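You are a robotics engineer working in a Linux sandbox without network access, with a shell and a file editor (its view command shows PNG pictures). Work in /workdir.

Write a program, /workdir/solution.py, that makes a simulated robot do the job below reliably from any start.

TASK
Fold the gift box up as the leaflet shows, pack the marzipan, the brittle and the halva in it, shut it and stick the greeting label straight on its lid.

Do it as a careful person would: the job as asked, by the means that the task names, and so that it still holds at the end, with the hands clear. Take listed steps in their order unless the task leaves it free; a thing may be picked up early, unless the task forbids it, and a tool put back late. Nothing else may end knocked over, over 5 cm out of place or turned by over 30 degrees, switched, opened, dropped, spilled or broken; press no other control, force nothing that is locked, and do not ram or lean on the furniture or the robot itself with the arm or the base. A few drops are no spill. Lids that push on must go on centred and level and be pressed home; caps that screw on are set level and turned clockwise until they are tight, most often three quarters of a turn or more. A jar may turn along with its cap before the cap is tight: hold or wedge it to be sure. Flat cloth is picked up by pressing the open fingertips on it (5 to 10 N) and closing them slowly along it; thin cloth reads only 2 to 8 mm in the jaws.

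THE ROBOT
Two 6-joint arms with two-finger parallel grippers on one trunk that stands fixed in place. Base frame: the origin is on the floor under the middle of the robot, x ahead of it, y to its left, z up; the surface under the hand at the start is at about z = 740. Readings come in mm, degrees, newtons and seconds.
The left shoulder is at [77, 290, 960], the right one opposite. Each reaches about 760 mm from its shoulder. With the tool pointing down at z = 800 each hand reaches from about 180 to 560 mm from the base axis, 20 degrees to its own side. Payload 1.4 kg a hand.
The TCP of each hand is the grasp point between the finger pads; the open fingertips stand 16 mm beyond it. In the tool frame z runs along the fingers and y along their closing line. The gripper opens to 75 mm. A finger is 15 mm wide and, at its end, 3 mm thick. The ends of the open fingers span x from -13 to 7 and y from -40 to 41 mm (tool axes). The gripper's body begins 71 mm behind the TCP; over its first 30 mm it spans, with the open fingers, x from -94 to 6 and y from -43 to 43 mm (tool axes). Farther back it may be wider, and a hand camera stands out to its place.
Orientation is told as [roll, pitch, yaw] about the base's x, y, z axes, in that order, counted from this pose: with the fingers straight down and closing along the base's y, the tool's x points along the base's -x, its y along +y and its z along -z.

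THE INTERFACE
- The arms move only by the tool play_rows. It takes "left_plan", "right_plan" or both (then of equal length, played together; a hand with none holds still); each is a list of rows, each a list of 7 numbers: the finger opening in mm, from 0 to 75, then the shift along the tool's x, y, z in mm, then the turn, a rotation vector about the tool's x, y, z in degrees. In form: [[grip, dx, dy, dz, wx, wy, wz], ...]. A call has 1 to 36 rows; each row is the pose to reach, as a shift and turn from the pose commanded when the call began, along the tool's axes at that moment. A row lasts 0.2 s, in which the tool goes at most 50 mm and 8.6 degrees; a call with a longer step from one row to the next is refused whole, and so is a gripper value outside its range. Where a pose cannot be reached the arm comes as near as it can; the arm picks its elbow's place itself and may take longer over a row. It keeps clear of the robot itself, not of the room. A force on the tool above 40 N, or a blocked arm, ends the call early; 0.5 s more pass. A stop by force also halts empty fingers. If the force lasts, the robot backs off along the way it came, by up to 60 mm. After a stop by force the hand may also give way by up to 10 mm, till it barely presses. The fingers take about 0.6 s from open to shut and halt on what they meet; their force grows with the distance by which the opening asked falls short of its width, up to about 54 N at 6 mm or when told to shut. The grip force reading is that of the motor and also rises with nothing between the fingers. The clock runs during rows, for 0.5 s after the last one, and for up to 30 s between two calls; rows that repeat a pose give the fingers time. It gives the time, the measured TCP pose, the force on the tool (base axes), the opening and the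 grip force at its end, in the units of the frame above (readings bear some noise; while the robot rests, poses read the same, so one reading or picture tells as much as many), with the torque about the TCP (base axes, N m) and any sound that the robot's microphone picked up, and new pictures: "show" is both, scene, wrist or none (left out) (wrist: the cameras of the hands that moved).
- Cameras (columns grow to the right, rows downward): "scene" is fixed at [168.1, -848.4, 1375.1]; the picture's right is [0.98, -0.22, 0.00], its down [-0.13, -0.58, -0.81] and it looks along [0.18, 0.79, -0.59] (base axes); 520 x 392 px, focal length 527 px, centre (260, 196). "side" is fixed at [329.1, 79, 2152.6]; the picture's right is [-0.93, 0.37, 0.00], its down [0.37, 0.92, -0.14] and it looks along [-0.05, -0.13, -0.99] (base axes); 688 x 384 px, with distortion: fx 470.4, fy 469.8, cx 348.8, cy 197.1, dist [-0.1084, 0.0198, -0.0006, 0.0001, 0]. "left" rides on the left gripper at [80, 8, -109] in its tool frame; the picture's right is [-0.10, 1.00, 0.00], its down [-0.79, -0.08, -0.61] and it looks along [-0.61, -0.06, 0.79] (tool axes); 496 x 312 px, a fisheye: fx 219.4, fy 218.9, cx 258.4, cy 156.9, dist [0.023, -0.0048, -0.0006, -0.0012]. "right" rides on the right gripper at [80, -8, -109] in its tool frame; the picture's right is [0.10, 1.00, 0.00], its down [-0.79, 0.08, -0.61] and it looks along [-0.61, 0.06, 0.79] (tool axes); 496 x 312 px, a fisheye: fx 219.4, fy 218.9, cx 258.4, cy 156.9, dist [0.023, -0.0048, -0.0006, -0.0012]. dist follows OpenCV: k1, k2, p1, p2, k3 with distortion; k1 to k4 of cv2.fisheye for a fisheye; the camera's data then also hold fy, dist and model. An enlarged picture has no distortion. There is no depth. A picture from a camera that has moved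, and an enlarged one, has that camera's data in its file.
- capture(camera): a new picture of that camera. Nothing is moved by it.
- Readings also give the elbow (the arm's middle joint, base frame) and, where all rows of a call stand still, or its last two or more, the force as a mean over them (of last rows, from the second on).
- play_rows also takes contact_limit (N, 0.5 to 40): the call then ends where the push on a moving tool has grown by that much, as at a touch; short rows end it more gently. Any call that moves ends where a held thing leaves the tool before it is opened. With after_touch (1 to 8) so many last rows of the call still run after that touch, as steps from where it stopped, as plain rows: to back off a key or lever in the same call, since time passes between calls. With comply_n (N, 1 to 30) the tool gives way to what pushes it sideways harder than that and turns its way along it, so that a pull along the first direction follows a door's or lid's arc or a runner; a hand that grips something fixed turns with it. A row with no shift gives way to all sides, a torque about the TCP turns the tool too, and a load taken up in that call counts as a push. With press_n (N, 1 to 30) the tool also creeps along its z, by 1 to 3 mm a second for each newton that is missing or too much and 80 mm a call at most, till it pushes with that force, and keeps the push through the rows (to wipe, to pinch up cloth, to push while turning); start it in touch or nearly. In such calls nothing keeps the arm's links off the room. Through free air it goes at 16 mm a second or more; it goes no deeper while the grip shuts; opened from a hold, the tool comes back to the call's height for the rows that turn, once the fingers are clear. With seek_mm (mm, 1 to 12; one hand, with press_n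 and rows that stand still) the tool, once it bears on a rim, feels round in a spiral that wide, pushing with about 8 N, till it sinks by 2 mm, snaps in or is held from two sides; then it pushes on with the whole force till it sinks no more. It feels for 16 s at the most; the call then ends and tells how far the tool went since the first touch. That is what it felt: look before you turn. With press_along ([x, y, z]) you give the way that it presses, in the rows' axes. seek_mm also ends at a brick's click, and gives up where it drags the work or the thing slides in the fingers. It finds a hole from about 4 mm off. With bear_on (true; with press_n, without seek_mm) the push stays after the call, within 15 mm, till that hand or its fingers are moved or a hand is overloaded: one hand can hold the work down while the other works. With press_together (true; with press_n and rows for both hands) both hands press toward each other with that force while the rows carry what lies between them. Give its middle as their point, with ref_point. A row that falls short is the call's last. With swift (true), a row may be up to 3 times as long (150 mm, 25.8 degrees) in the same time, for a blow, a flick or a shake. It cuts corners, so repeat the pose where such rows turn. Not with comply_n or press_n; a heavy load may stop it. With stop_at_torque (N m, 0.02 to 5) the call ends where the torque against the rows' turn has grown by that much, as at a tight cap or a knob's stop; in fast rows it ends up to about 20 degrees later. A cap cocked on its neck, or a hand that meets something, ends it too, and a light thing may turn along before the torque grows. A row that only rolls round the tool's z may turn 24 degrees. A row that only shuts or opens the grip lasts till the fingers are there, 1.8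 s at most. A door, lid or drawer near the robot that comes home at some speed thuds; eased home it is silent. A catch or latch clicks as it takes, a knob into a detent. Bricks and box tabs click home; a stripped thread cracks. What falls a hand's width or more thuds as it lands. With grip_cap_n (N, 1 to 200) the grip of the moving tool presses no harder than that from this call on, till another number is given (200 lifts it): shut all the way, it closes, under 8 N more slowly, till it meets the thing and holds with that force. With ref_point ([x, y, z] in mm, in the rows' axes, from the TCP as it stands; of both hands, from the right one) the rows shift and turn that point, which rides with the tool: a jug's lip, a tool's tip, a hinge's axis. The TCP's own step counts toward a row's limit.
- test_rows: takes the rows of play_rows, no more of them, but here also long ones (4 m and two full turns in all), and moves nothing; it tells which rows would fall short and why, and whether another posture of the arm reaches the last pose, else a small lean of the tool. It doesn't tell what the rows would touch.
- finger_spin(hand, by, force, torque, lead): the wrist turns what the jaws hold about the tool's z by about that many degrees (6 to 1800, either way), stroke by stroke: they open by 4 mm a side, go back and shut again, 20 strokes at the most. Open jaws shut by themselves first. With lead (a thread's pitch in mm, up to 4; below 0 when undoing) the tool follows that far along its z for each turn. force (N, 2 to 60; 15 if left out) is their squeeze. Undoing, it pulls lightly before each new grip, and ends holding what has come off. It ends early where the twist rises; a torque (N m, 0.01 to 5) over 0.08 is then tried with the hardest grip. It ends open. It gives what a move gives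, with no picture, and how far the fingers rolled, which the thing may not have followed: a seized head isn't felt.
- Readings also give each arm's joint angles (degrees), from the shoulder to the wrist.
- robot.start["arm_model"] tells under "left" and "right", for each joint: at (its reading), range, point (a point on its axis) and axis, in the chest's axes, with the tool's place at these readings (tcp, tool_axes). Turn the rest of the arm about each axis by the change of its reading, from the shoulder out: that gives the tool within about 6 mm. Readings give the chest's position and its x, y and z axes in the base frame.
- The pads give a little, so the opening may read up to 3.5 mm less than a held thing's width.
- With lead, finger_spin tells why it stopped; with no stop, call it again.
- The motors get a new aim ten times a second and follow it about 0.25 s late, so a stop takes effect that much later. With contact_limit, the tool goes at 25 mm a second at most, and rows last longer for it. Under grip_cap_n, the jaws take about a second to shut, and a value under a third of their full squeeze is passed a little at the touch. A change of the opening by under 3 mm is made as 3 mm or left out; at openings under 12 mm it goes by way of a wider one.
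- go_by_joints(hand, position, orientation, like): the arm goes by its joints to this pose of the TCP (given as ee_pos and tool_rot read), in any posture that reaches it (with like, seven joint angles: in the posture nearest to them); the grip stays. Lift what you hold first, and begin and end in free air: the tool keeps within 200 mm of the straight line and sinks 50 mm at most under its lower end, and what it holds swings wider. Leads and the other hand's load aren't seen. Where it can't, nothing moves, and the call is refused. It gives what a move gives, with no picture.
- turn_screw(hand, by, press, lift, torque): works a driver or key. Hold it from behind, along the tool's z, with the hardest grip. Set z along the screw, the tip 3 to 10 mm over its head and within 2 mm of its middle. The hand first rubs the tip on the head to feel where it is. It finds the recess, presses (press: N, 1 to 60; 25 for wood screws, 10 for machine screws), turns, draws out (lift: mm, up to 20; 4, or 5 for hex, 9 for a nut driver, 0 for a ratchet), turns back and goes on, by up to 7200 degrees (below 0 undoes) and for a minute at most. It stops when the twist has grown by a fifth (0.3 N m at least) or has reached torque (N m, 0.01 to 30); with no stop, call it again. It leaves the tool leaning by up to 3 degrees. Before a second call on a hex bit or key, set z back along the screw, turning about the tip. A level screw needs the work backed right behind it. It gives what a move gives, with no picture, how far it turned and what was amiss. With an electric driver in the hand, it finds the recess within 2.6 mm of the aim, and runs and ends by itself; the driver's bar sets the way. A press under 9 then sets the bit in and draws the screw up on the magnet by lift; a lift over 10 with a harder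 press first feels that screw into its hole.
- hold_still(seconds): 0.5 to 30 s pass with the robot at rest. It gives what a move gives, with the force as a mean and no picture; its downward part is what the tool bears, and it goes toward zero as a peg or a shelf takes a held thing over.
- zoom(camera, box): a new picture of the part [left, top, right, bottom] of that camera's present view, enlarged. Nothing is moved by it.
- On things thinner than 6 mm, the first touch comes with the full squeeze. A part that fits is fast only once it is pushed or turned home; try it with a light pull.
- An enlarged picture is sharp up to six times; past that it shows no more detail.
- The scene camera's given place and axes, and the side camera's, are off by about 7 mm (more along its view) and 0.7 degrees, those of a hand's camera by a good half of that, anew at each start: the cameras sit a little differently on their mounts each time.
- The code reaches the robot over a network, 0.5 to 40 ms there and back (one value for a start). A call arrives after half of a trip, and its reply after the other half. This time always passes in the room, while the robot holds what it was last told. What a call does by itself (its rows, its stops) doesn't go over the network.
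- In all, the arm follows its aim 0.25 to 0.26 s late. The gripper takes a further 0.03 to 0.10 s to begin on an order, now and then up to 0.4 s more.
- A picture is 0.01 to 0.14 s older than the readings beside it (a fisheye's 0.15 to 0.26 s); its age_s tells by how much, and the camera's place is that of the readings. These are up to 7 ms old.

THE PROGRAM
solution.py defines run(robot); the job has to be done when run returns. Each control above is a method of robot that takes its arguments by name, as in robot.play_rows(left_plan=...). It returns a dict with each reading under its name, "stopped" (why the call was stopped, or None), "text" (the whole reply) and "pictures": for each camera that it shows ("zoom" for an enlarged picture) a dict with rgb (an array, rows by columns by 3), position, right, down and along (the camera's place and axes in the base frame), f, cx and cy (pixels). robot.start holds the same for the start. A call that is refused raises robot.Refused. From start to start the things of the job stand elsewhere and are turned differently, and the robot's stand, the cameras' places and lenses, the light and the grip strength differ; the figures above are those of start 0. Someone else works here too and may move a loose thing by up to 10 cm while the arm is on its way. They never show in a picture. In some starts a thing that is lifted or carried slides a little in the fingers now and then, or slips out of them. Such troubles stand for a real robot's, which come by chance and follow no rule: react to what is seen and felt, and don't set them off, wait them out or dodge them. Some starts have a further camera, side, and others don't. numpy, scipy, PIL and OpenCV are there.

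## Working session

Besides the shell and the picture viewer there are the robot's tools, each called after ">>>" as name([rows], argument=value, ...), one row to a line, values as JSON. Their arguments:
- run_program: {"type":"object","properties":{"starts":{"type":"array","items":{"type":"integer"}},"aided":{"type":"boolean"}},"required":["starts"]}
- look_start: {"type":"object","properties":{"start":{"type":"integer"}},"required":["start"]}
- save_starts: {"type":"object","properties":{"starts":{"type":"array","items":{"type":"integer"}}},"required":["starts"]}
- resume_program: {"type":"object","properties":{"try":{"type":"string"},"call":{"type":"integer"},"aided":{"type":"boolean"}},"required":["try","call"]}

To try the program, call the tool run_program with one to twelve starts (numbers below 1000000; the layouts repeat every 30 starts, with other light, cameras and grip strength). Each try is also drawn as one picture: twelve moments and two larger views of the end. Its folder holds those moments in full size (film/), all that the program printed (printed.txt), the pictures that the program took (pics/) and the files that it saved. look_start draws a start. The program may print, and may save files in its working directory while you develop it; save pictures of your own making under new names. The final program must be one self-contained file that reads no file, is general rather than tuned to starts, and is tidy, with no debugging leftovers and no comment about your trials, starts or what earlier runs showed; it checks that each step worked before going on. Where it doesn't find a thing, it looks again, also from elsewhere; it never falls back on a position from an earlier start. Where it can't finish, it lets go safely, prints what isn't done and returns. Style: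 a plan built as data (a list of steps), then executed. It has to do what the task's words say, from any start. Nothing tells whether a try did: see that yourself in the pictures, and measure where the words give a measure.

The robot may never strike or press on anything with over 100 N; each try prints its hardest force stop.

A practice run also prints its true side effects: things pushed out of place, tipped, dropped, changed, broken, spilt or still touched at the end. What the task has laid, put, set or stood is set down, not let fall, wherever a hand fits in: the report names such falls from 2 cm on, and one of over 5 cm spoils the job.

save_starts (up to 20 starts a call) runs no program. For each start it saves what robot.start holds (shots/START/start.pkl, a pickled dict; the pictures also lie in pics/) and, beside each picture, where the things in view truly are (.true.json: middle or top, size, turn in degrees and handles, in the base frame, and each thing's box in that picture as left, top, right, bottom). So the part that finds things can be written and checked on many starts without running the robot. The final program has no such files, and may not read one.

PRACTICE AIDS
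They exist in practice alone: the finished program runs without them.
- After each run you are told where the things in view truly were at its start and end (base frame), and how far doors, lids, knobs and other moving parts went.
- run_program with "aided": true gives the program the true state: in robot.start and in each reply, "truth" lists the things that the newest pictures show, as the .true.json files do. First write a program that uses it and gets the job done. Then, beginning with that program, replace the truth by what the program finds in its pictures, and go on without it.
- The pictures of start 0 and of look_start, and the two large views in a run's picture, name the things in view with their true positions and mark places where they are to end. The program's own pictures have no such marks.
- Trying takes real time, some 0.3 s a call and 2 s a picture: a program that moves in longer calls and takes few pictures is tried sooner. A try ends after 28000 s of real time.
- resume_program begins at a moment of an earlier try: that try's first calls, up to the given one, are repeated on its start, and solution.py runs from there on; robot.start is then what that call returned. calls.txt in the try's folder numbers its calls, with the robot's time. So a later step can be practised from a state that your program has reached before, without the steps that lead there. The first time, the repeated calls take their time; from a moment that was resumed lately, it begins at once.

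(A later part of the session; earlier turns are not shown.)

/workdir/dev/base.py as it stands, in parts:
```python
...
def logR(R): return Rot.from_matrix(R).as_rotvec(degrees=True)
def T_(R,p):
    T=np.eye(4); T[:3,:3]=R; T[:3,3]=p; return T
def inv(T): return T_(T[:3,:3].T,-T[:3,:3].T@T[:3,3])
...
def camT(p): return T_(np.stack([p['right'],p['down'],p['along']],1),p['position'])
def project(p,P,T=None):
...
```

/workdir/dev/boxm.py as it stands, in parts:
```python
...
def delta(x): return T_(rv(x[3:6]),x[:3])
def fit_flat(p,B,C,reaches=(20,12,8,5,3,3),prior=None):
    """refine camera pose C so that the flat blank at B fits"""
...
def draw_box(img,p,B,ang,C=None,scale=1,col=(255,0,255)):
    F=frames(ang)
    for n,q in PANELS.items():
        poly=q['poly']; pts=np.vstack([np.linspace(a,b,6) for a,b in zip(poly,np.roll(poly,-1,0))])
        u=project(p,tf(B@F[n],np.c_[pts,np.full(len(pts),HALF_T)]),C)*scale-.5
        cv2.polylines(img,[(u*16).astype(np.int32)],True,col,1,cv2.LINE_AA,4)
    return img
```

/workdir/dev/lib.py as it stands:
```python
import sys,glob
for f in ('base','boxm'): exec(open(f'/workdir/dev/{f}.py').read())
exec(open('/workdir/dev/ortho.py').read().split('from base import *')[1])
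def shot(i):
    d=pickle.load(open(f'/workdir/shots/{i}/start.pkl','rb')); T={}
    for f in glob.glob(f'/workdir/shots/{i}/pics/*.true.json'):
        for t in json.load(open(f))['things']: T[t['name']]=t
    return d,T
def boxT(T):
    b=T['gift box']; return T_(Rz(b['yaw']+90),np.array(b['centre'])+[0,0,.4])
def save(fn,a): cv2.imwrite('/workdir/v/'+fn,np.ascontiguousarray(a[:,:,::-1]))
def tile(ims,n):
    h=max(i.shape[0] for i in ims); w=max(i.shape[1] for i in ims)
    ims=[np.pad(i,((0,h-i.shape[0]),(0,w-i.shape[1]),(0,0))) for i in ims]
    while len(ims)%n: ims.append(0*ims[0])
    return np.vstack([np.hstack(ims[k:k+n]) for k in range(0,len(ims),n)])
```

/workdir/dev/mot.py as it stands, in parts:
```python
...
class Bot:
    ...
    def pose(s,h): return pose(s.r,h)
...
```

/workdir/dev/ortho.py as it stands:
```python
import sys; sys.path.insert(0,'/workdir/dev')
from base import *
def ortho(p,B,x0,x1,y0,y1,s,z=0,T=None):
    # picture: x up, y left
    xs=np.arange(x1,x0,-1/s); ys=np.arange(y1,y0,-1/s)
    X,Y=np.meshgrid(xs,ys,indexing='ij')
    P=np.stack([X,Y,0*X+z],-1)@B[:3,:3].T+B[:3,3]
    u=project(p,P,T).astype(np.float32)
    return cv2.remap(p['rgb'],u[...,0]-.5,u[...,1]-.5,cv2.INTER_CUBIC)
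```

>>> run_program(starts=[25,28,7], aided=true)

```text
start 25: the program crashed; ended at 4 s after 4 calls; force stops 0; side effects: none; picture: runs/006_start25/film.png
truly, at the start (base frame, mm): gift box middle [353.0, -28.0, 741.0], turned -98.0 degrees; marzipan middle [530.0, 301.0, 757.0], turned -23.0 degrees; gift box inside top [357.0, -28.0, 743.0], turned -98.0 degrees; brittle middle [557.0, 379.0, 756.0], turned -19.0 degrees; halva middle [584.0, 456.0, 757.0], turned -15.0 degrees; greeting label middle [479.0, -349.0, 815.0], turned -63.0 degrees; gift box front wall middle [261.0, -15.0, 741.0], turned to 0.0 degrees (shut 90.0, open 0.0); gift box right front ear middle [245.0, -137.0, 741.0], turned to -0.0 degrees (shut 90.0, open 0.0); gift box right outer wall middle [335.0, -157.0, 741.0], turned to 0.0 degrees (shut 90.0, open 0.0); gift box left front ear middle [279.0, 106.0, 741.0], turned to -0.0 degrees (shut 90.0, open 0.0); gift box right wall top middle [330.0, -191.0, 741.0], turned to 0.0 degrees (shut 90.0, open 0.0); gift box left outer wall middle [371.0, 101.0, 741.0], turned to 0.0 degrees (shut 90.0, open 0.0); gift box back wall middle [445.0, -41.0, 741.0], turned to -0.0 degrees (shut 90.0, open 0.0); gift box right inner wall middle [326.0, -225.0, 741.0], turned to 0.0 degrees (shut 90.0, open 0.0); gift box right back ear middle [427.0, -162.0, 741.0], turned to 0.0 degrees (shut 90.0, open 0.0); gift box left wall top middle [375.0, 135.0, 741.0], turned to 0.0 degrees (shut 90.0, open 0.0)
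truly, at the end (base frame, mm): gift box middle [353.0, -28.0, 741.0], turned -98.0 degrees; marzipan middle [530.0, 301.0, 757.0], turned -23.0 degrees; gift box inside top [357.0, -28.0, 743.0], turned -98.0 degrees; brittle middle [557.0, 379.0, 756.0], turned -19.0 degrees; halva middle [584.0, 456.0, 757.0], turned -15.0 degrees; greeting label middle [479.0, -349.0, 815.0], turned -63.0 degrees; gift box left front ear middle [279.0, 106.0, 741.0], turned to -0.0 degrees (shut 90.0, open 0.0); gift box left outer wall middle [371.0, 101.0, 741.0], turned to 0.0 degrees (shut 90.0, open 0.0); gift box left wall top middle [375.0, 135.0, 741.0], turned to 0.0 degrees (shut 90.0, open 0.0); gift box left inner wall middle [380.0, 169.0, 741.0], turned to 0.0 degrees (shut 90.0, open 0.0); gift box front wall middle [261.0, -15.0, 741.0], turned to 0.0 degrees (shut 90.0, open 0.0); gift box left back ear middle [460.0, 81.0, 741.0], turned to 0.0 degrees (shut 90.0, open 0.0); gift box back wall middle [445.0, -41.0, 741.0], turned to -0.0 degrees (shut 90.0, open 0.0); gift box right front ear middle [245.0, -137.0, 741.0], turned to -0.0 degrees (shut 90.0, open 0.0); gift box left lid wing middle [552.0, 56.0, 741.0], turned to 0.0 degrees (shut 90.0, open 0.0); gift box right outer wall middle [335.0, -157.0, 741.0], turned to 0.0 degrees (shut 90.0, open 0.0)
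truly, parts that move: gift box front wall turns from 90 (shut) to 0 (open) degrees: 0 at the start, 0 to 0 on the way, 0 at the end; gift box right front ear turns from 90 (shut) to 0 (open) degrees: -0 at the start, -0 to -0 on the way, -0 at the end; gift box right outer wall turns from 90 (shut) to 0 (open) degrees: 0 at the start, 0 to 0 on the way, 0 at the end; gift box left front ear turns from 90 (shut) to 0 (open) degrees: -0 at the start, -0 to -0 on the way, -0 at the end; gift box right wall top turns from 90 (shut) to 0 (open) degrees: 0 at the start, 0 to 0 on the way, 0 at the end; gift box left outer wall turns from 90 (shut) to 0 (open) degrees: 0 at the start, 0 to 0 on the way, 0 at the end; gift box back wall turns from 90 (shut) to 0 (open) degrees: -0 at the start, -0 to -0 on the way, -0 at the end; gift box right inner wall turns from 90 (shut) to 0 (open) degrees: 0 at the start, 0 to 0 on the way, 0 at the end
left hand would fall short: row 1 (row 1: joint 4 at its end (1 is at the shoulder); short by 135.0 mm and 41.0 degrees; no clear posture reaches the last pose from here)
Traceback (most recent call last):
  File "solution.py", line 177, in run
    r=b.move(**{h:T},hold=2,kw=dict(show='wrist'))
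  File "solution.py", line 161, in move
    return s.play(rows,**kw)
           ~~~~~~^^^^^^^^^^^
  File "solution.py", line 141, in play
    s.r=s.robot.play_rows(**a,**{**kw,**({} if k+36>=n else {'show':'none'})})
        ~~~~~~~~~~~~~~~~~^^^^^^^^^^^^^^^^^^^^^^^^^^^^^^^^^^^^^^^^^^^^^^^^^^^^^
Refused: 75.1 is not a number from 0 to 75

start 28: the program ran to its end; ended at 82 s after 68 calls; force stops 0; side effects: none; picture: runs/006_start28/film.png
truly, at the start (base frame, mm): gift box middle [329.0, 10.0, 741.0], turned -86.0 degrees; marzipan middle [450.0, 361.0, 757.0], turned -63.0 degrees; gift box inside top [333.0, 10.0, 743.0], turned -86.0 degrees; brittle middle [520.0, 404.0, 756.0], turned -59.0 degrees; halva middle [590.0, 446.0, 757.0], turned -55.0 degrees; greeting label middle [449.0, -299.0, 815.0], turned -61.0 degrees; gift box front wall middle [237.0, 4.0, 741.0], turned to -0.0 degrees (shut 90.0, open 0.0); gift box right front ear middle [246.0, -118.0, 741.0], turned to -0.0 degrees (shut 90.0, open 0.0); gift box right outer wall middle [338.0, -120.0, 741.0], turned to 0.0 degrees (shut 90.0, open 0.0); gift box right wall top middle [341.0, -154.0, 741.0], turned to 0.0 degrees (shut 90.0, open 0.0); gift box right inner wall middle [343.0, -189.0, 741.0], turned to 0.0 degrees (shut 90.0, open 0.0); gift box back wall middle [422.0, 16.0, 741.0], turned to -0.0 degrees (shut 90.0, open 0.0); gift box right back ear middle [429.0, -106.0, 741.0], turned to 0.0 degrees (shut 90.0, open 0.0); gift box left front ear middle [229.0, 126.0, 741.0], turned to -0.0 degrees (shut 90.0, open 0.0); gift box left outer wall middle [320.0, 140.0, 741.0], turned to 0.0 degrees (shut 90.0, open 0.0); gift box left wall top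 middle [318.0, 174.0, 741.0], turned to 0.0 degrees (shut 90.0, open 0.0)
truly, at the end (base frame, mm): gift box middle [329.0, 10.0, 741.0], turned -86.0 degrees; marzipan middle [450.0, 361.0, 757.0], turned -63.0 degrees; gift box inside top [333.0, 10.0, 743.0], turned -86.0 degrees; brittle middle [520.0, 404.0, 756.0], turned -59.0 degrees; halva middle [590.0, 446.0, 757.0], turned -55.0 degrees; greeting label middle [449.0, -299.0, 815.0], turned -61.0 degrees; gift box right back ear middle [429.0, -106.0, 741.0], turned to 0.0 degrees (shut 90.0, open 0.0); gift box back wall middle [422.0, 16.0, 741.0], turned to -0.0 degrees (shut 90.0, open 0.0); gift box right outer wall middle [338.0, -120.0, 741.0], turned to 0.0 degrees (shut 90.0, open 0.0); gift box right lid wing middle [522.0, -87.0, 741.0], turned to 0.0 degrees (shut 90.0, open 0.0); gift box lid middle [513.0, 23.0, 741.0], turned to 0.0 degrees (shut 90.0, open 0.0); gift box right wall top middle [341.0, -154.0, 741.0], turned to 0.0 degrees (shut 90.0, open 0.0); gift box right inner wall middle [343.0, -189.0, 741.0], turned to 0.0 degrees (shut 90.0, open 0.0); gift box right front ear middle [246.0, -118.0, 741.0], turned to -0.0 degrees (shut 90.0, open 0.0); gift box front wall middle [237.0, 4.0, 741.0], turned to -0.0 degrees (shut 90.0, open 0.0); gift box left back ear middle [412.0, 138.0, 741.0], turned to 0.0 degrees (shut 90.0, open 0.0)
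truly, parts that move: gift box front wall turns from 90 (shut) to 0 (open) degrees: -0 at the start, -0 to -0 on the way, -0 at the end; gift box right front ear turns from 90 (shut) to 0 (open) degrees: -0 at the start, -0 to -0 on the way, -0 at the end; gift box right outer wall turns from 90 (shut) to 0 (open) degrees: 0 at the start, 0 to 0 on the way, 0 at the end; gift box right wall top turns from 90 (shut) to 0 (open) degrees: 0 at the start, 0 to 0 on the way, 0 at the end; gift box right inner wall turns from 90 (shut) to 0 (open) degrees: 0 at the start, 0 to 0 on the way, 0 at the end; gift box back wall turns from 90 (shut) to 0 (open) degrees: -0 at the start, -0 to -0 on the way, -0 at the end; gift box right back ear turns from 90 (shut) to 0 (open) degrees: 0 at the start, 0 to 0 on the way, 0 at the end; gift box left front ear turns from 90 (shut) to 0 (open) degrees: -0 at the start, -0 to -0 on the way, -0 at the end
left hand would fall short: row 1 (row 1: joint 4 at its end (1 is at the shoulder); short by 89.0 mm and 36.0 degrees; no clear posture reaches the last pose from here; it does with the tool turned by [-10.0, -27.0, -8.0] degrees about the base axes)
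left hand would fall short: row 1 (row 1: joint 4 at its end (1 is at the shoulder); short by 38.0 mm and 50.0 degrees; another posture of the arm reaches the last pose)
right hand would fall short: row 1 (row 1: joint 4 at its end (1 is at the shoulder); short by 13.0 mm and 4.0 degrees; no clear posture reaches the last pose from here; it does with the tool turned by [-9.0, -12.0, -2.0] degrees about the base axes)
right hand would fall short: row 1 (row 1: joint 4 at its end (1 is at the shoulder); short by 23.0 mm and 20.0 degrees; no clear posture reaches the last pose from here; it does with the tool turned by [8.0, -12.0, 2.0] degrees about the base axes)

start 7: the program crashed; ended at 3 s after 4 calls; force stops 0; side effects: none; picture: runs/006_start7/film.png
truly, at the start (base frame, mm): gift box middle [317.0, -31.0, 741.0], turned -97.0 degrees; marzipan middle [570.0, 432.0, 757.0], turned 165.0 degrees; gift box inside top [321.0, -31.0, 743.0], turned -97.0 degrees; brittle middle [555.0, 351.0, 756.0], turned 169.0 degrees; halva middle [539.0, 271.0, 757.0], turned 173.0 degrees; greeting label middle [469.0, -362.0, 815.0], turned -106.0 degrees; gift box front wall middle [225.0, -19.0, 741.0], turned to 0.0 degrees (shut 90.0, open 0.0); gift box right front ear middle [211.0, -140.0, 741.0], turned to -0.0 degrees (shut 90.0, open 0.0); gift box right outer wall middle [301.0, -160.0, 741.0], turned to 0.0 degrees (shut 90.0, open 0.0); gift box right wall top middle [296.0, -194.0, 741.0], turned to 0.0 degrees (shut 90.0, open 0.0); gift box back wall middle [410.0, -43.0, 741.0], turned to -0.0 degrees (shut 90.0, open 0.0); gift box right back ear middle [393.0, -164.0, 741.0], turned to 0.0 degrees (shut 90.0, open 0.0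); gift box left front ear middle [242.0, 102.0, 741.0], turned to -0.0 degrees (shut 90.0, open 0.0); gift box right inner wall middle [292.0, -228.0, 741.0], turned to 0.0 degrees (shut 90.0, open 0.0); gift box left outer wall middle [334.0, 98.0, 741.0], turned to 0.0 degrees (shut 90.0, open 0.0); gift box left wall top middle [339.0, 133.0, 741.0], turned to 0.0 degrees (shut 90.0, open 0.0)
truly, at the end (base frame, mm): gift box middle [317.0, -31.0, 741.0], turned -97.0 degrees; marzipan middle [570.0, 432.0, 757.0], turned 165.0 degrees; gift box inside top [321.0, -31.0, 743.0], turned -97.0 degrees; brittle middle [555.0, 351.0, 756.0], turned 169.0 degrees; halva middle [539.0, 271.0, 757.0], turned 173.0 degrees; greeting label middle [469.0, -362.0, 815.0], turned -106.0 degrees; gift box left outer wall middle [334.0, 98.0, 741.0], turned to 0.0 degrees (shut 90.0, open 0.0); gift box left front ear middle [242.0, 102.0, 741.0], turned to -0.0 degrees (shut 90.0, open 0.0); gift box left wall top middle [339.0, 133.0, 741.0], turned to 0.0 degrees (shut 90.0, open 0.0); gift box left inner wall middle [343.0, 167.0, 741.0], turned to 0.0 degrees (shut 90.0, open 0.0); gift box left back ear middle [424.0, 79.0, 741.0], turned to 0.0 degrees (shut 90.0, open 0.0); gift box front wall middle [225.0, -19.0, 741.0], turned to 0.0 degrees (shut 90.0, open 0.0); gift box back wall middle [410.0, -43.0, 741.0], turned to -0.0 degrees (shut 90.0, open 0.0); gift box left lid wing middle [515.0, 55.0, 741.0], turned to 0.0 degrees (shut 90.0, open 0.0); gift box right front ear middle [211.0, -140.0, 741.0], turned to -0.0 degrees (shut 90.0, open 0.0); gift box right outer wall middle [301.0, -160.0, 741.0], turned to 0.0 degrees (shut 90.0, open 0.0)
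truly, parts that move: gift box front wall turns from 90 (shut) to 0 (open) degrees: 0 at the start, 0 to 0 on the way, 0 at the end; gift box right front ear turns from 90 (shut) to 0 (open) degrees: -0 at the start, -0 to -0 on the way, -0 at the end; gift box right outer wall turns from 90 (shut) to 0 (open) degrees: 0 at the start, 0 to 0 on the way, 0 at the end; gift box right wall top turns from 90 (shut) to 0 (open) degrees: 0 at the start, 0 to 0 on the way, 0 at the end; gift box back wall turns from 90 (shut) to 0 (open) degrees: -0 at the start, -0 to -0 on the way, -0 at the end; gift box right back ear turns from 90 (shut) to 0 (open) degrees: 0 at the start, 0 to 0 on the way, 0 at the end; gift box left front ear turns from 90 (shut) to 0 (open) degrees: -0 at the start, -0 to -0 on the way, -0 at the end; gift box right inner wall turns from 90 (shut) to 0 (open) degrees: 0 at the start, 0 to 0 on the way, 0 at the end
left hand would fall short: row 1 (row 1: joint 4 at its end (1 is at the shoulder); short by 113.0 mm and 39.0 degrees; no clear posture reaches the last pose from here; it does with the tool turned by [-10.0, -27.0, -8.0] degrees about the base axes)
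Traceback (most recent call last):
  File "solution.py", line 177, in run
    r=b.move(**{h:T},hold=2,kw=dict(show='wrist'))
  File "solution.py", line 161, in move
    return s.play(rows,**kw)
           ~~~~~~^^^^^^^^^^^
  File "solution.py", line 141, in play
    s.r=s.robot.play_rows(**a,**{**kw,**({} if k+36>=n else {'show':'none'})})
        ~~~~~~~~~~~~~~~~~^^^^^^^^^^^^^^^^^^^^^^^^^^^^^^^^^^^^^^^^^^^^^^^^^^^^^
Refused: 75.1 is not a number from 0 to 75
```

```bash
cd /workdir; ls runs
```

```text
003_start0
004_start11
005_start0
006_start25
006_start28
006_start7
```

```bash
cd /workdir; sed -i 's/a\[h+._plan.\]=\[\[float(g)\]/a[h+"_plan"]=[[float(np.clip(g,0,75))]/' dev/mot.py; cat > dev/kin.py <<'EOF'
JOINTS=(0,1,3,4,5,6)
class Kin:
    def __init__(s,m,chest=960.):
        s.at=np.array(m['at'])[list(JOINTS)]; s.rng=np.array(m['range'])[list(JOINTS)]
        s.pt=np.array(m['point'])[list(JOINTS)]+[0,0,chest]; s.ax=np.array(m['axis'])[list(JOINTS)]
        s.ax/=np.linalg.norm(s.ax,axis=1)[:,None]
        u,_,v=np.linalg.svd(np.array(m['tool_axes']).T)
        s.T0=T_(u@v,np.array(m['tcp'])+[0,0,chest])
    def chain(s,q):
        T=np.eye(4); pts=[]; axs=[]
        for p,a,d in zip(s.pt,s.ax,np.radians(q-s.at)):
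            pts.append(T[:3,:3]@p+T[:3,3]); axs.append(T[:3,:3]@a)
            R=cv2.Rodrigues(a*d)[0]; T=T@T_(R,p-R@p)
        return T@s.T0,np.array(pts),np.array(axs)
    def fk(s,q): return s.chain(q)[0]
    def jac(s,q):
        T,p,a=s.chain(q)
        return T,np.vstack([np.radians(np.cross(a,T[:3,3]-p)).T,a.T])
    def ik(s,G,q,n=30):
        q=np.array(q,float)
        for _ in range(n):
            T,J=s.jac(q); e=np.r_[G[:3,3]-T[:3,3],np.degrees(cv2.Rodrigues(G[:3,:3]@T[:3,:3].T)[0][:,0])]
            if np.abs(e).max()<.02: break
            w=np.array([1,1,1,4,4,4.]); Jw=J*w[:,None]
            d=np.linalg.solve(Jw.T@Jw+.02*np.eye(6),Jw.T@(e*w))
            q=np.clip(q+d*min(1,25/np.abs(d).max()),s.rng[:,0],s.rng[:,1])
        return q,np.linalg.norm(e[:3])+4*np.linalg.norm(e[3:])
def joints(r,h): return np.array(r[h+'_joint angles'])[list(JOINTS)]
EOF
sed -i "s/('base','boxm')/('base','boxm','kin')/" dev/lib.py
python3 -c "
exec(open('dev/lib.py').read())
B,am,out=pickle.load(open('runs/006_start28/cal.pkl','rb'))
K={h:Kin(am[h]) for h in am}
ims=[];R=[]
for h,T,r,p in out:
    M=pose(r,h); q=joints(r,h); qc,_=K[h].ik(T,q); qm,_=K[h].ik(M,q)
    C,n,e=fit_flat(p,B,camT(p))
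    Tt=C@inv(camT(p))@M
    qt,_=K[h].ik(Tt,q)
    R.append((h,q,Tt,M,C,n,e))
    print(h[0],q.round(),'read-cmd',M[:3,3]-T[:3,3],qm-qc,'|',n,'%.2f'%e,'true-read',Tt[:3,3]-M[:3,3],logR(Tt[:3,:3]@M[:3,:3].T),qt-qm)
    ims.append(draw_box(draw_box(p['rgb'].copy(),p,B,{},camT(p),col=(255,255,0)),p,B,{},C))
save('a.png',tile(ims[::4],4))
pickle.dump(R,open('v/cal28.pkl','wb'))
"
```

```text
l [35. 16. 93. 71. 90. 35.] read-cmd [-4.8  2.6  1.1] [-0.1 -1.   1.1  0.1 -0.4 -0.2] | 322 0.12 true-read [-7.3 -6.9  5.1] [-1.5 -1.7  2. ] [ 1.4 -2.8  2.1 -1.6 -0.2  3.3]
l [34. 16. 93. 71. 89. 32.] read-cmd [-4.3  1.4  2.8] [ 0.4 -0.9  0.5  0.5  0.4  0.5] | 319 0.34 true-read [-8.5 -8.   5.6] [-1.2 -1.7  2. ] [ 1.8 -2.8  2.  -1.3  0.1  3.8]
l [33. 16. 92. 70. 88. 32.] read-cmd [-6.8  3.2  0.6] [ 0.5 -0.8  0.9  0.8  0.8  0.5] | 326 0.35 true-read [-8.1 -6.7  5.3] [-1.2 -1.8  1.7] [ 1.5 -3.   2.4 -1.7  0.1  3.3]
l [33. 16. 99. 46. 81. 42.] read-cmd [ 0.4 -0.1 -4.7] [ 0.3  1.1 -0.7  0.6  0.6 -0.4] | 276 0.10 true-read [-10.6  -3.    5.7] [-1.  -1.2  1.1] [ 1.3 -3.3  3.3 -1.8  0.7  2.4]
l [33. 22. 87. 52. 81. 42.] read-cmd [-4.2 -2.2  1.1] [ 0.6 -1.3  1.8 -1.3  0.2  0.8] | 253 0.09 true-read [-8.1 -5.3  7.5] [-2.1 -1.8  1.3] [ 1.1 -3.7  4.1 -3.4  0.2  2.5]
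l [33. 20. 92. 47. 74. 40.] read-cmd [-1.  -0.1 -5.7] [ 0.3  1.  -0.5  0.8  0.8  0.6] | 257 0.12 true-read [-10.4  -3.9   6.6] [-1.  -1.   1.4] [ 1.3 -3.4  3.4 -2.3  0.7  2.8]
l [ 35.  32.  82.  65.  91. -37.] read-cmd [-0.7  1.2  4.4] [-0.5 -0.6 -0.2  0.6 -0.8  0.4] | 261 0.10 true-read [-9.7  0.4  2.9] [-1.9 -1.   2.6] [ 0.1 -3.5  4.4 -2.7 -0.9  2.8]
l [ 36.  32.  83.  65.  91. -35.] read-cmd [2.  1.1 2.1] [-0.5 -0.1 -0.4  0.3 -0.5 -0.7] | 254 0.17 true-read [-8.5  0.4  2.8] [-1.7 -1.1  2. ] [ 0.2 -3.4  4.2 -2.7 -0.6  2.2]
l [ 36.  32.  83.  65.  96. -33.] read-cmd [0.3 1.1 5.8] [-0.4 -1.1  0.2  0.1 -0.6 -0.4] | 257 0.10 true-read [-9.5 -0.4  3.1] [-2.  -1.1  2. ] [ 0.3 -3.5  4.2 -2.6 -0.9  2.3]
l [20. 40. 89. 42. 58. 50.] read-cmd [ -4.   -0.6 -10.2] [ 0.6  1.2 -0.   0.2  0.9 -0.5] | 164 0.08 true-read [-5.9 -2.   6.5] [-0.2 -0.8  1. ] [ 0.5 -2.8  3.2 -2.1  0.3  1.7]
l [20. 41. 85. 49. 58. 50.] read-cmd [-5.2 -3.1 -0.1] [ 0.4 -0.6  1.3 -0.9 -0.7  0.1] | 185 0.10 true-read [-1.3 -4.5  7.7] [-0.9 -1.8  1.5] [ 0.5 -3.1  3.4 -3.7  0.   2.4]
l [18. 41. 84. 54. 56. 48.] read-cmd [-0.9 -0.2  2.4] [ 0.4 -1.3  1.  -0.8  1.2  0.6] | 211 0.16 true-read [-1.8 -2.7  7.6] [-0.4 -1.6  1.9] [ 0.3 -3.3  3.7 -3.5  0.2  2.7]
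l [34. 18. 91. 71. 90. 35.] read-cmd [ 6.4 -1.2 -1.5] [-0.7  0.9 -0.8 -0.5 -0.4 -0. ] | 315 0.35 true-read [-7.4 -8.9  5.3] [-2.  -1.6  2.2] [ 1.4 -2.8  2.2 -1.9 -0.6  3.6]
l [36. 13. 98. 65. 93. 41.] read-cmd [ 1.5  2.7 -2.5] [-0.8  1.2 -0.7  0.8 -0.6 -0.8] | 319 0.16 true-read [-8.2 -7.   5.5] [-1.4 -1.3  1.6] [ 1.6 -2.5  1.7 -0.9 -0.   3.2]
l [36. 12. 99. 65. 93. 40.] read-cmd [ 7.3 -0.3 -3.1] [-0.6  1.2 -0.7 -0.6  0.4  0.4] | 317 0.34 true-read [-6.4 -7.8  5.8] [-1.5 -1.9  2.2] [ 1.6 -2.5  1.6 -1.2  0.3  3.8]
l [ 38.  54.  60.  79.  72. -42.] read-cmd [3.5 2.3 3.8] [-0.4 -0.9  0.5 -0.5  0.6  0.8] | 179 0.36 true-read [-3.5  2.  -0.9] [-1.4 -1.5  2.6] [-0.3 -4.1  7.1 -5.7 -0.6  2.3]
l [ 38.  54.  59.  80.  70. -46.] read-cmd [-0.5  0.4 -2.6] [ 0.3  0.1  0.4 -0.5  0.9  0.9] | 155 0.28 true-read [-4.7  1.  -0.8] [-1.2 -1.4  1.9] [-0.  -3.9  6.7 -5.3 -0.5  1.9]
l [ 36.  54.  59.  79.  67. -43.] read-cmd [ 0.1 -0.2  8.2] [ 0.3 -0.9 -0.5  1.   0.7 -0.4] | 167 0.28 true-read [-5.1  1.3  0.9] [-0.8 -1.3  1.4] [ 0.1 -3.8  6.2 -4.6 -0.2  1.6]
l [ 32.  34.  80.  73.  70. -42.] read-cmd [-2.5 -1.8 -8.7] [ 0.3  1.6 -0.2  0.1 -0.5 -0.5] | 253 0.10 true-read [-6.5 -0.6  3.6] [-1.3 -1.   1.6] [ 0.1 -3.3  4.  -2.9 -0.8  1.8]
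l [ 30.  32.  81.  72.  68. -46.] read-cmd [ 0.3 -0.3 -7.1] [ 0.4  1.8 -0.9  0.5  0.9  0.4] | 242 0.08 true-read [-7.   1.6  2.7] [-0.6 -0.9  1.9] [ 0.1 -3.2  4.1 -2.8 -0.2  2.1]
l [ 31.  34.  75.  84.  72. -44.] read-cmd [0.9 0.9 0.3] [-0.4 -1.1  1.3 -1.3 -0.5 -0.6] | 267 0.10 true-read [-3.7  0.8  1.4] [-1.6 -1.6  2.1] [-0.4 -3.5  4.5 -3.7 -0.8  1.7]
l [ 31.  33.  75.  71.  69. -13.] read-cmd [ 2.7  3.8 -7.1] [-0.3  1.5 -0.7  0.6  0.8 -0.8] | 249 0.07 true-read [-8.1  1.6  4.2] [-1.  -1.   1.3] [ 0.2 -3.7  4.7 -2.9 -0.3  1.5]
l [31. 32. 76. 69. 70. -8.] read-cmd [ 0.4  3.2 -5.6] [-0.7  1.1 -0.2  0.5 -0.9 -0.9] | 255 0.08 true-read [-7.7  0.5  4.5] [-1.3 -0.9  1.6] [ 0.1 -3.7  4.6 -3.  -0.5  1.9]
l [30. 32. 76. 70. 66. -8.] read-cmd [ -0.2   2.6 -10.9] [-0.   1.   1.  -0.7  0.8  0.2] | 263 0.08 true-read [-8.1 -0.8  4.2] [-0.8 -1.2  1.6] [ 0.5 -3.7  4.6 -3.2  0.   2.3]
r [35. 16. 93. 71. 89. 34.] read-cmd [-6.4 -3.   1.3] [ 0.  -1.1  1.3  0.2 -0.5 -0.7] | 317 0.39 true-read [-0.6 -5.   4.8] [-0.8 -0.1 -1.5] [-0.4 -0.6 -0.3  1.3  0.8  1.1]
r [34. 11. 98. 68. 89. 39.] read-cmd [ 0.1 -0.8 -1.3] [ 0.3  0.9 -0.8  0.8  0.6 -0.8] | 319 0.39 true-read [-1.5 -6.1  3.8] [-1.2 -0.1 -0.9] [-0.3 -0.7 -0.1  1.4  1.   0.6]
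r [32. 14. 91. 74. 86. 38.] read-cmd [-1.3 -1.2  0.4] [ 0.3 -0.9  0.8 -0.5  0.7  0.7] | 316 0.40 true-read [ 1.2 -3.6  4.3] [-0.7 -1.  -1.6] [-0.2 -0.9 -0.   0.4  1.1  1.3]
r [ 41.  20.  97.  55. 100. -31.] read-cmd [-0.8 -0.3 -0.4] [-0.4  0.7 -1.   1.2 -0.7  0.9] | 251 0.09 true-read [-1.8 -6.6  3.4] [-0.4  0.4 -2.3] [-0.7 -0.4 -0.2  1.4  0.3  1.6]
r [ 42.  20.  97.  55. 100. -31.] read-cmd [-4.2 -3.  -1.5] [-0.3 -0.2  0.4  0.7 -0.8 -0.2] | 251 0.38 true-read [-0.6 -6.5  3.9] [-0.4  0.2 -1.7] [-0.7 -0.5 -0.2  1.3  0.3  1. ]
r [ 42.  25.  88.  62.  99. -25.] read-cmd [ 1.5 -4.5  4. ] [-0.2 -1.4  1.2 -0.7  0.9 -0.4] | 237 0.16 true-read [ 3.2 -6.1  4.7] [-0.2 -0.4 -1.3] [-0.9 -0.4 -0.4  0.7  0.5  0.3]
r [35. 29. 86. 34. 79. 35.] read-cmd [0.6 2.8 2.2] [ 0.5  0.6 -1.7  1.3  0.6 -0.9] | 188 0.08 true-read [-5.4 -7.6 -0. ] [-1.   0.7 -0.8] [-0.2 -1.3  1.4  1.   0.7  0.3]
r [31. 29. 88. 29. 72. 33.] read-cmd [2.  0.6 2. ] [ 0.2  0.2 -1.   0.8  1.1  0.8] | 181 0.06 true-read [-4.1 -6.8  0.3] [-1.1  1.1 -1.9] [-0.1 -1.1  1.   1.2  1.3  1.3]
r [33. 22. 99. 20. 76. 39.] read-cmd [ 1.   2.1 -5.9] [-0.   1.7 -1.5  1.1 -0.6 -0.5] | 187 0.06 true-read [-5.3 -7.6 -0.5] [-0.9  1.3 -1.1] [-0.3 -1.1  0.9  1.6  0.5  0.6]
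r [35. 18. 94. 70. 90. 36.] read-cmd [-2.  -2.9 -9.8] [-0.5  0.8  1.4 -0.7 -0.5  0.4] | 311 0.37 true-read [ 1.8 -4.3  3.7] [-0.4 -0.4 -1.9] [-0.7 -0.6 -0.2  0.7  0.6  1.2]
r [31. 18. 92. 73. 83. 28.] read-cmd [-0.1 -1.5 -0.3] [ 0.1 -1.   1.1 -1.   0.8  0.5] | 282 0.37 true-read [ 1.5 -4.8  3.9] [-1.3 -0.5 -1.8] [-0.4 -0.5 -0.4  1.   1.2  1.4]
r [32. 18. 91. 73. 83. 27.] read-cmd [-2.5 -4.1 -2.9] [-0.1  0.2  0.5  0.5  0.6  0.1] | 292 0.34 true-read [ 1.1 -5.7  4.2] [-1.1 -0.1 -1.8] [-0.7 -0.4 -0.5  1.3  0.9  1.2]
r [ 42.  31.  92.  47.  80. -31.] read-cmd [ 3.  -2.8 10.3] [-0.3 -1.7  0.2  0.3  0.8  0.9] | 208 0.30 true-read [ 0.7 -8.8  4.1] [-1.5  0.8 -2.4] [-0.8 -0.1 -0.8  2.2  0.9  1.5]
r [ 41.  31.  94.  47.  76. -38.] read-cmd [-0.8  1.4  4.5] [ 0.6 -0.4 -0.5  0.7  1.   1. ] | 200 0.15 true-read [ 0.8 -7.5  2.8] [-1.6  0.5 -2. ] [-0.6 -0.  -0.7  1.8  1.1  1.3]
r [ 40.  31.  94.  47.  77. -40.] read-cmd [-5.2  4.   2.2] [ 0.6 -0.8  0.8 -0.6 -0.5  0.9] | 212 0.38 true-read [ 0.3 -6.   3. ] [-1.1  0.7 -1.5] [-0.6 -0.  -0.7  1.7  0.5  0.9]
r [ 30.  30. 112.  23.  62.  76.] read-cmd [-2.  -1.9 -9.1] [ 0.2  1.3 -0.4  0.6  0.8 -0.9] | 187 0.09 true-read [-1.7 -7.  -0.5] [-1.8  1.1 -0.7] [-0.4 -0.4 -0.2  2.3  1.   0. ]
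r [ 31.  28. 113.  23.  67.  84.] read-cmd [-0.7  0.8 -3.5] [-0.2  1.2 -0.8  0.5 -1.  -1. ] | 193 0.08 true-read [-0.1 -7.4  0.3] [-1.1  0.9 -1.3] [-0.7 -0.6  0.3  1.4  0.6  0.5]
r [ 30.  28. 118.  18.  67.  83.] read-cmd [-1.5 -0.3 -6.4] [ 0.4  1.1 -0.8  1.2  0.9  0.7] | 197 0.06 true-read [-2.2 -7.7 -1.6] [-1.5  1.6 -1.5] [-0.6 -0.4  0.2  2.   0.8  0.8]
r [ 47.  38.  75.  70. 109.  79.] read-cmd [-1.9  0.2  3. ] [-0.3 -1.6  1.9 -1.5 -1.1 -0.5] | 253 0.10 true-read [ 1.4 -1.3  3.6] [-0.2 -1.  -1.4] [ 0.  -0.5 -0.   0.4  0.8  1.6]
r [ 47.  38.  74.  69. 108.  72.] read-cmd [-3.5 -3.2  3.1] [ 0.3 -0.8  0.7  0.8  0.7  1.1] | 258 0.09 true-read [-1.1 -3.7  4.1] [-1.1 -0.9 -1.4] [ 0.3 -0.5 -0.   1.3  1.3  1.8]
r [ 46.  38.  73.  70. 108.  73.] read-cmd [-1.2 -2.2 -1.1] [ 0.1 -0.8  1.5 -1.   0.5 -0.7] | 260 0.12 true-read [-1.6 -2.6  3.1] [-1.  -0.8 -0.9] [ 0.4 -0.5  0.2  0.9  1.3  1.4]
r [ 26.  32. 102.  25.  78.  59.] read-cmd [-1.5 -2.1 -5.5] [ 0.2  0.6 -0.2  0.8  1.   0.7] | 214 0.07 true-read [-3.2 -6.6  0.2] [-1.6  1.  -1.8] [-0.1 -0.7  0.4  1.6  1.5  1.3]
r [ 27.  30. 108.  18.  82.  62.] read-cmd [-3.3 -2.5 -7.6] [-0.3  1.2 -0.5  1.  -0.7 -0.6] | 208 0.22 true-read [-3.4 -7.6  0.2] [-0.6  1.2 -1.2] [-0.6 -0.7  0.7  1.3  0.2  0.5]
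r [ 29.  28. 111.  17.  88.  66.] read-cmd [-2.8 -1.8 -7.5] [-0.3  1.3 -0.5  0.9 -0.8 -0.7] | 217 0.09 true-read [-2.8 -6.3  0.7] [-0.5  0.7 -1.3] [-0.4 -0.8  0.7  1.   0.5  0.7]
```

View /workdir/v/a.png

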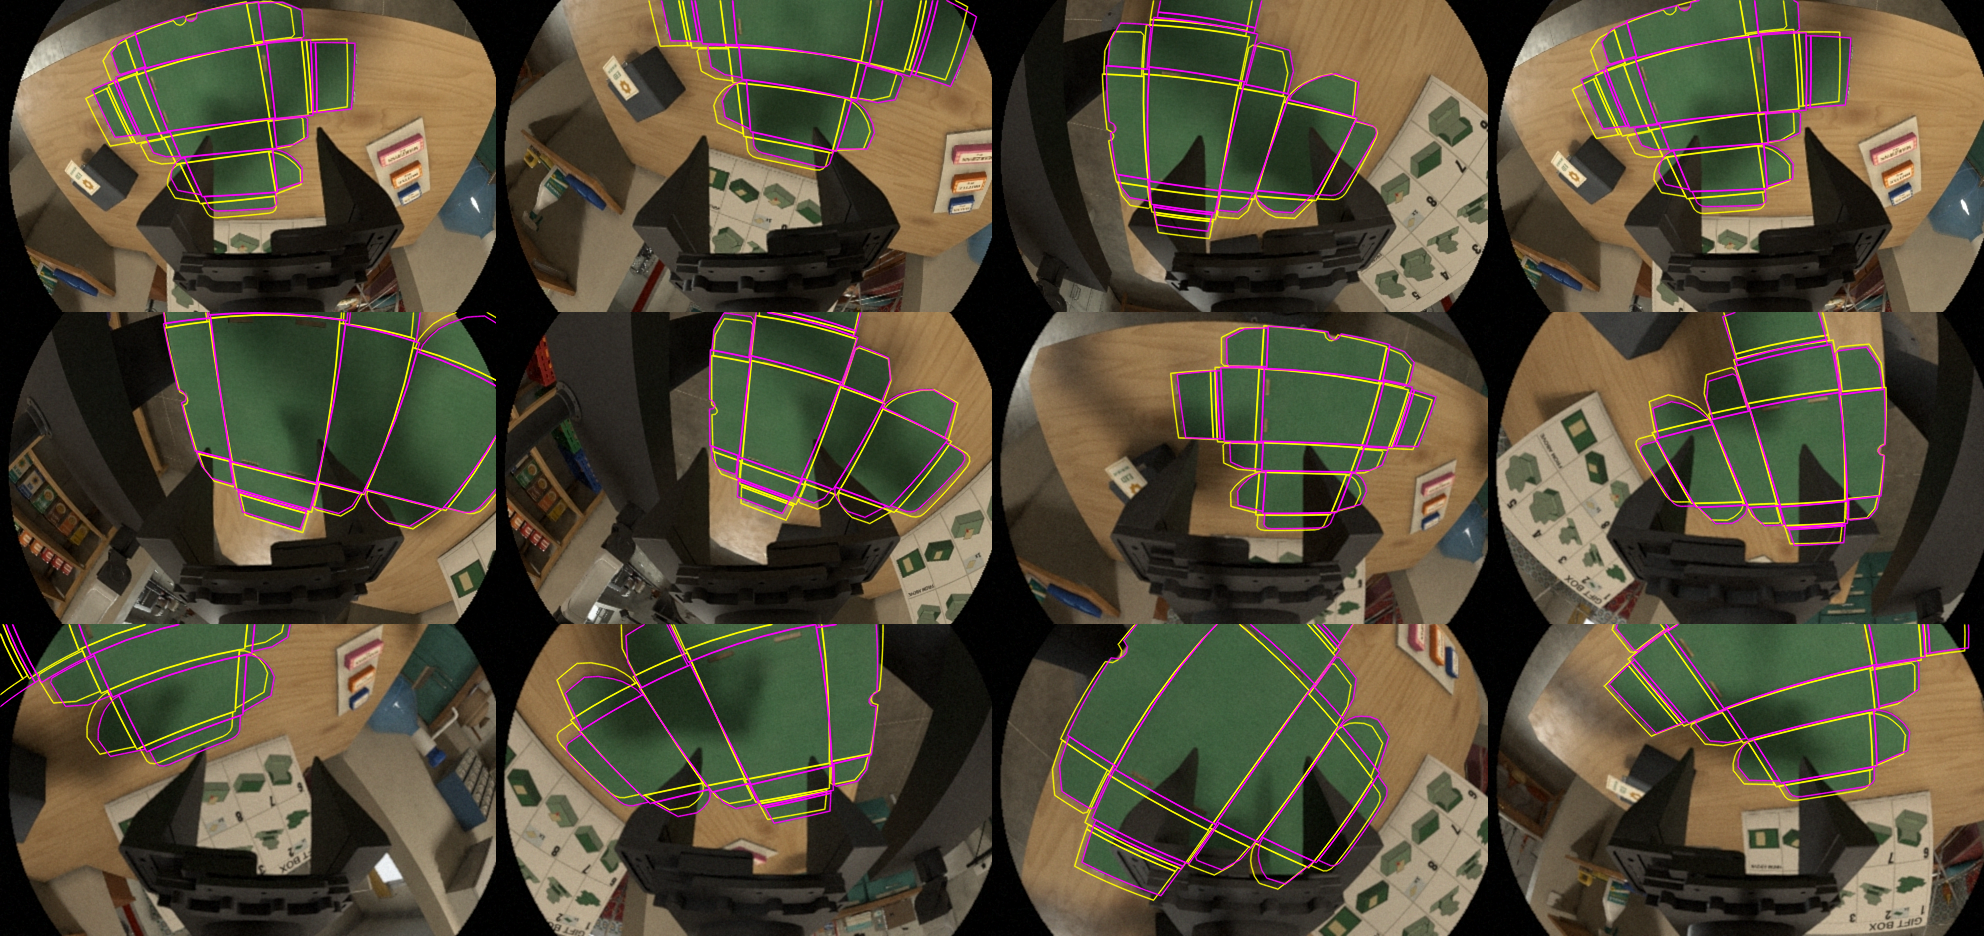

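```bash
cd /workdir; cat > dev/calfit.py <<'EOF'
exec(open('/workdir/dev/lib.py').read())
from scipy.optimize import least_squares
np.set_printoptions(precision=2)
def grav(K,q):
    T,p,a=K.chain(q)
    coms=[(p[1]+p[2])/2,(p[2]+p[3])/2,p[4],T[:3,3]+T[:3,:3]@[-40,0,-110]]; ms=[1.5,1.0,.8,1.0]; lk=[1,2,4,5]
    tau=np.zeros(6)
    for c,m,l in zip(coms,ms,lk):
        for j in range(l+1): tau[j]+=a[j]@np.cross((c-p[j])/1000,[0,0,-9.8*m])
    return tau
for run in sys.argv[1:]:
  B,am,out=pickle.load(open(f'runs/{run}/cal.pkl','rb'))
  K={h:Kin(am[h]) for h in am}
  D={h:[] for h in K}
  for h,T,r,p in out:
    M=pose(r,h); q=joints(r,h); qc,_=K[h].ik(T,q); qm,_=K[h].ik(M,q)
    C,n,e=fit_flat(p,B,camT(p),(20,12,8,5,3,2,2,2))
    D[h].append((qm,qc,M,C,inv(M)@camT(p),grav(K[h],qm),q))
  for h in K:
    print(h,'fk err',np.std([d[0]-d[6] for d in D[h]],0))
    for name,use in (('off+cam',[0,1]),('+flex',[0,1,2]),('+lash',[0,1,3]),('+flex+lash',[0,1,2,3]),('+gain',[0,1,2,3,4])):
        def res(x,raw=False):
            x=x.reshape(-1,6); m=np.zeros((6,6)); m[use]=x[:len(use)]; bx=x[-1]
            o=[]
            for qm,qc,M,C,X,g,_ in D[h]:
                q=qm+m[0]+m[2]*g*.3+m[3]*np.clip((qc-qm)/[.3,.8,.8,.6,.6,.6],-1,1)+m[4]*(qm-[35,30,90,60,85,0])/60
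                Cp=delta(bx*[1,1,.3,.05,.05,.2])@K[h].fk(q)@X@delta(m[1]*[1,1,1,.1,.1,.1])
                Tp=Cp@inv(X); Tt=C@inv(X)
                o.append(np.r_[Tp[:3,3]-Tt[:3,3],logR(Tp[:3,:3]@Tt[:3,:3].T)*(1 if raw else 3)])
            if raw: return np.array(o),m,bx
            return np.r_[np.ravel(o),x.ravel()*.25]
        s=least_squares(res,np.zeros(6*(len(use)+1)),loss='soft_l1')
        o,m,bx=res(s.x,True); print(name,o.std(0),'\n    ',*m[use],bx)
EOF
python3 dev/calfit.py 006_start28
```

```text
left fk err [0.04 0.06 0.08 0.06 0.03 0.05]
off+cam [1.52 1.16 0.95 0.33 0.31 0.38] 
     [ 0.36  0.89 -0.86 -1.65 -0.57  1.4 ] [-2.16 -1.39 -7.11 -3.    0.1   0.39] [-3.24  0.92 -1.14  0.99 -6.17  3.85]
+flex [1.08 0.96 0.7  0.32 0.33 0.38] 
     [-0.23 -1.16 -0.8  -1.94 -0.66  1.17] [-3.38 -2.57 -4.84 -2.52 -1.21 -0.37] [0.   0.43 0.37 3.76 3.41 1.04] [-1.79  0.78 -0.33  2.31 -7.52  2.2 ]
+lash [1.08 0.84 0.77 0.18 0.21 0.24] 
     [ 0.37  1.11 -1.01 -1.71 -0.6   1.49] [-2.2  -0.67 -7.39 -3.33 -0.04  0.27] [-0.19  0.    0.09 -0.31 -0.26 -0.26] [-2.75  1.74 -2.53  1.02 -7.64  3.6 ]
+flex+lash [0.8  0.61 0.61 0.19 0.24 0.24] 
     [-0.1  -0.89 -0.89 -2.09 -0.68  1.26] [-3.25 -1.17 -5.94 -2.49 -0.6   0.02] [-0.    0.4   0.45  2.24  1.8   0.81] [-0.18 -0.03  0.04 -0.26 -0.25 -0.27] [-1.94  1.09 -1.5   2.07 -7.65  2.47]
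+gain [0.73 0.56 0.63 0.19 0.22 0.23] 
     [-0.    1.06 -2.06 -2.29 -0.62  1.29] [-3.68 -0.86 -6.3  -2.59 -0.79 -0.06] [ 0.   -0.23  1.19  2.36  1.01  0.86] [-0.17 -0.05  0.01 -0.26 -0.24 -0.29] [-0.21  1.64  0.32  0.34 -0.12 -0.15] [-2.34  1.21 -0.39  2.04 -6.42  2.94]
right fk err [0.04 0.04 0.06 0.07 0.05 0.03]
off+cam [1.38 0.92 0.88 0.45 0.35 0.47] 
     [0.22 0.22 0.41 0.28 0.97 1.9 ] [-1.4   3.19 -6.49 -2.96  0.2   0.76] [ 1.77 -3.02 -2.16  0.65  0.59  1.29]
+flex [1.17 0.78 0.64 0.34 0.29 0.47] 
     [0.13 0.69 0.6  0.31 0.82 1.66] [-1.28  0.93 -3.93 -1.79  0.76  1.23] [-0.   -0.08 -0.69  4.04  2.8   1.24] [ 1.42 -5.55 -1.5  -1.4  -1.43  0.74]
+lash [0.89 0.55 0.62 0.3  0.25 0.22] 
     [ 0.11  0.48 -0.24  0.46  0.81  1.68] [-1.13  2.41 -5.24 -1.74  0.17  0.63] [-0.21 -0.07  0.05 -0.32 -0.27 -0.41] [ 1.47 -4.4  -2.23 -0.43 -1.21  0.85]
+flex+lash [0.82 0.52 0.47 0.24 0.24 0.22] 
     [-0.01  0.32  0.5   0.45  0.79  1.56] [-1.1   1.5  -4.16 -1.13  0.63  1.02] [ 0.    0.03 -0.58  2.39  1.58  1.02] [-0.2  -0.04  0.03 -0.26 -0.26 -0.41] [ 1.54 -4.24 -3.2  -0.61 -2.01  0.89]
+gain [0.77 0.54 0.45 0.23 0.22 0.2 ] 
     [-0.07  2.66 -1.24  0.4   0.8   1.7 ] [-1.32  1.57 -3.98 -1.06  0.6   1.08] [ 0.   -0.82  0.73  0.71  0.4   0.68] [-0.2  -0.05  0.02 -0.26 -0.26 -0.37] [-0.05  2.56  0.16 -0.34 -0.32 -0.16] [ 2.23 -4.37 -1.79 -1.49 -1.79  1.48]
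```

```bash
cd /workdir; python3 -c "
exec(open('dev/lib.py').read())
np.set_printoptions(precision=3)
ims=[]
for i in (28,0,3,11):
  d,T=shot(i)
  for h in ('left','right'):
    p=d['pictures'][h]; M=pose(d,h); X=inv(M)@camT(p)
    if i==28: print(X)
    a=cv2.resize((255*(p['rgb'][100:290,120:400]/255.)**.6).astype(np.uint8),None,fx=3.4,fy=3.4,interpolation=cv2.INTER_CUBIC)
    for s in (1,-1):
        P=np.array([[6,s*37.5,0],[6,s*37.5,16],[6,s*40.5,16],[6,s*44.5,-10],[6,s*61.5,-50],[6,s*61.5,-60],[6,s*40.5,-60],[6,s*37.5,0],[-4,s*37.5,16],[-35,s*37.5,-15],[-94,s*40,-43]])
        u=(project(p,P,X)-[120,100])*3.4-.5
        cv2.polylines(a,[np.int32(u*16)],False,(255,0,0),1,cv2.LINE_AA,4)
    ims.append(a)
save('a.png',tile(ims[:6],2))
"
```

```text
[[  -0.098   -0.786   -0.61    79.83 ]
 [   0.995   -0.076   -0.061    8.886]
 [   0.001   -0.613    0.79  -109.038]
 [   0.       0.       0.       1.   ]]
[[   0.097   -0.787   -0.609   80.747]
 [   0.995    0.077    0.059   -7.824]
 [   0.      -0.612    0.791 -109.094]
 [   0.       0.       0.       1.   ]]
```

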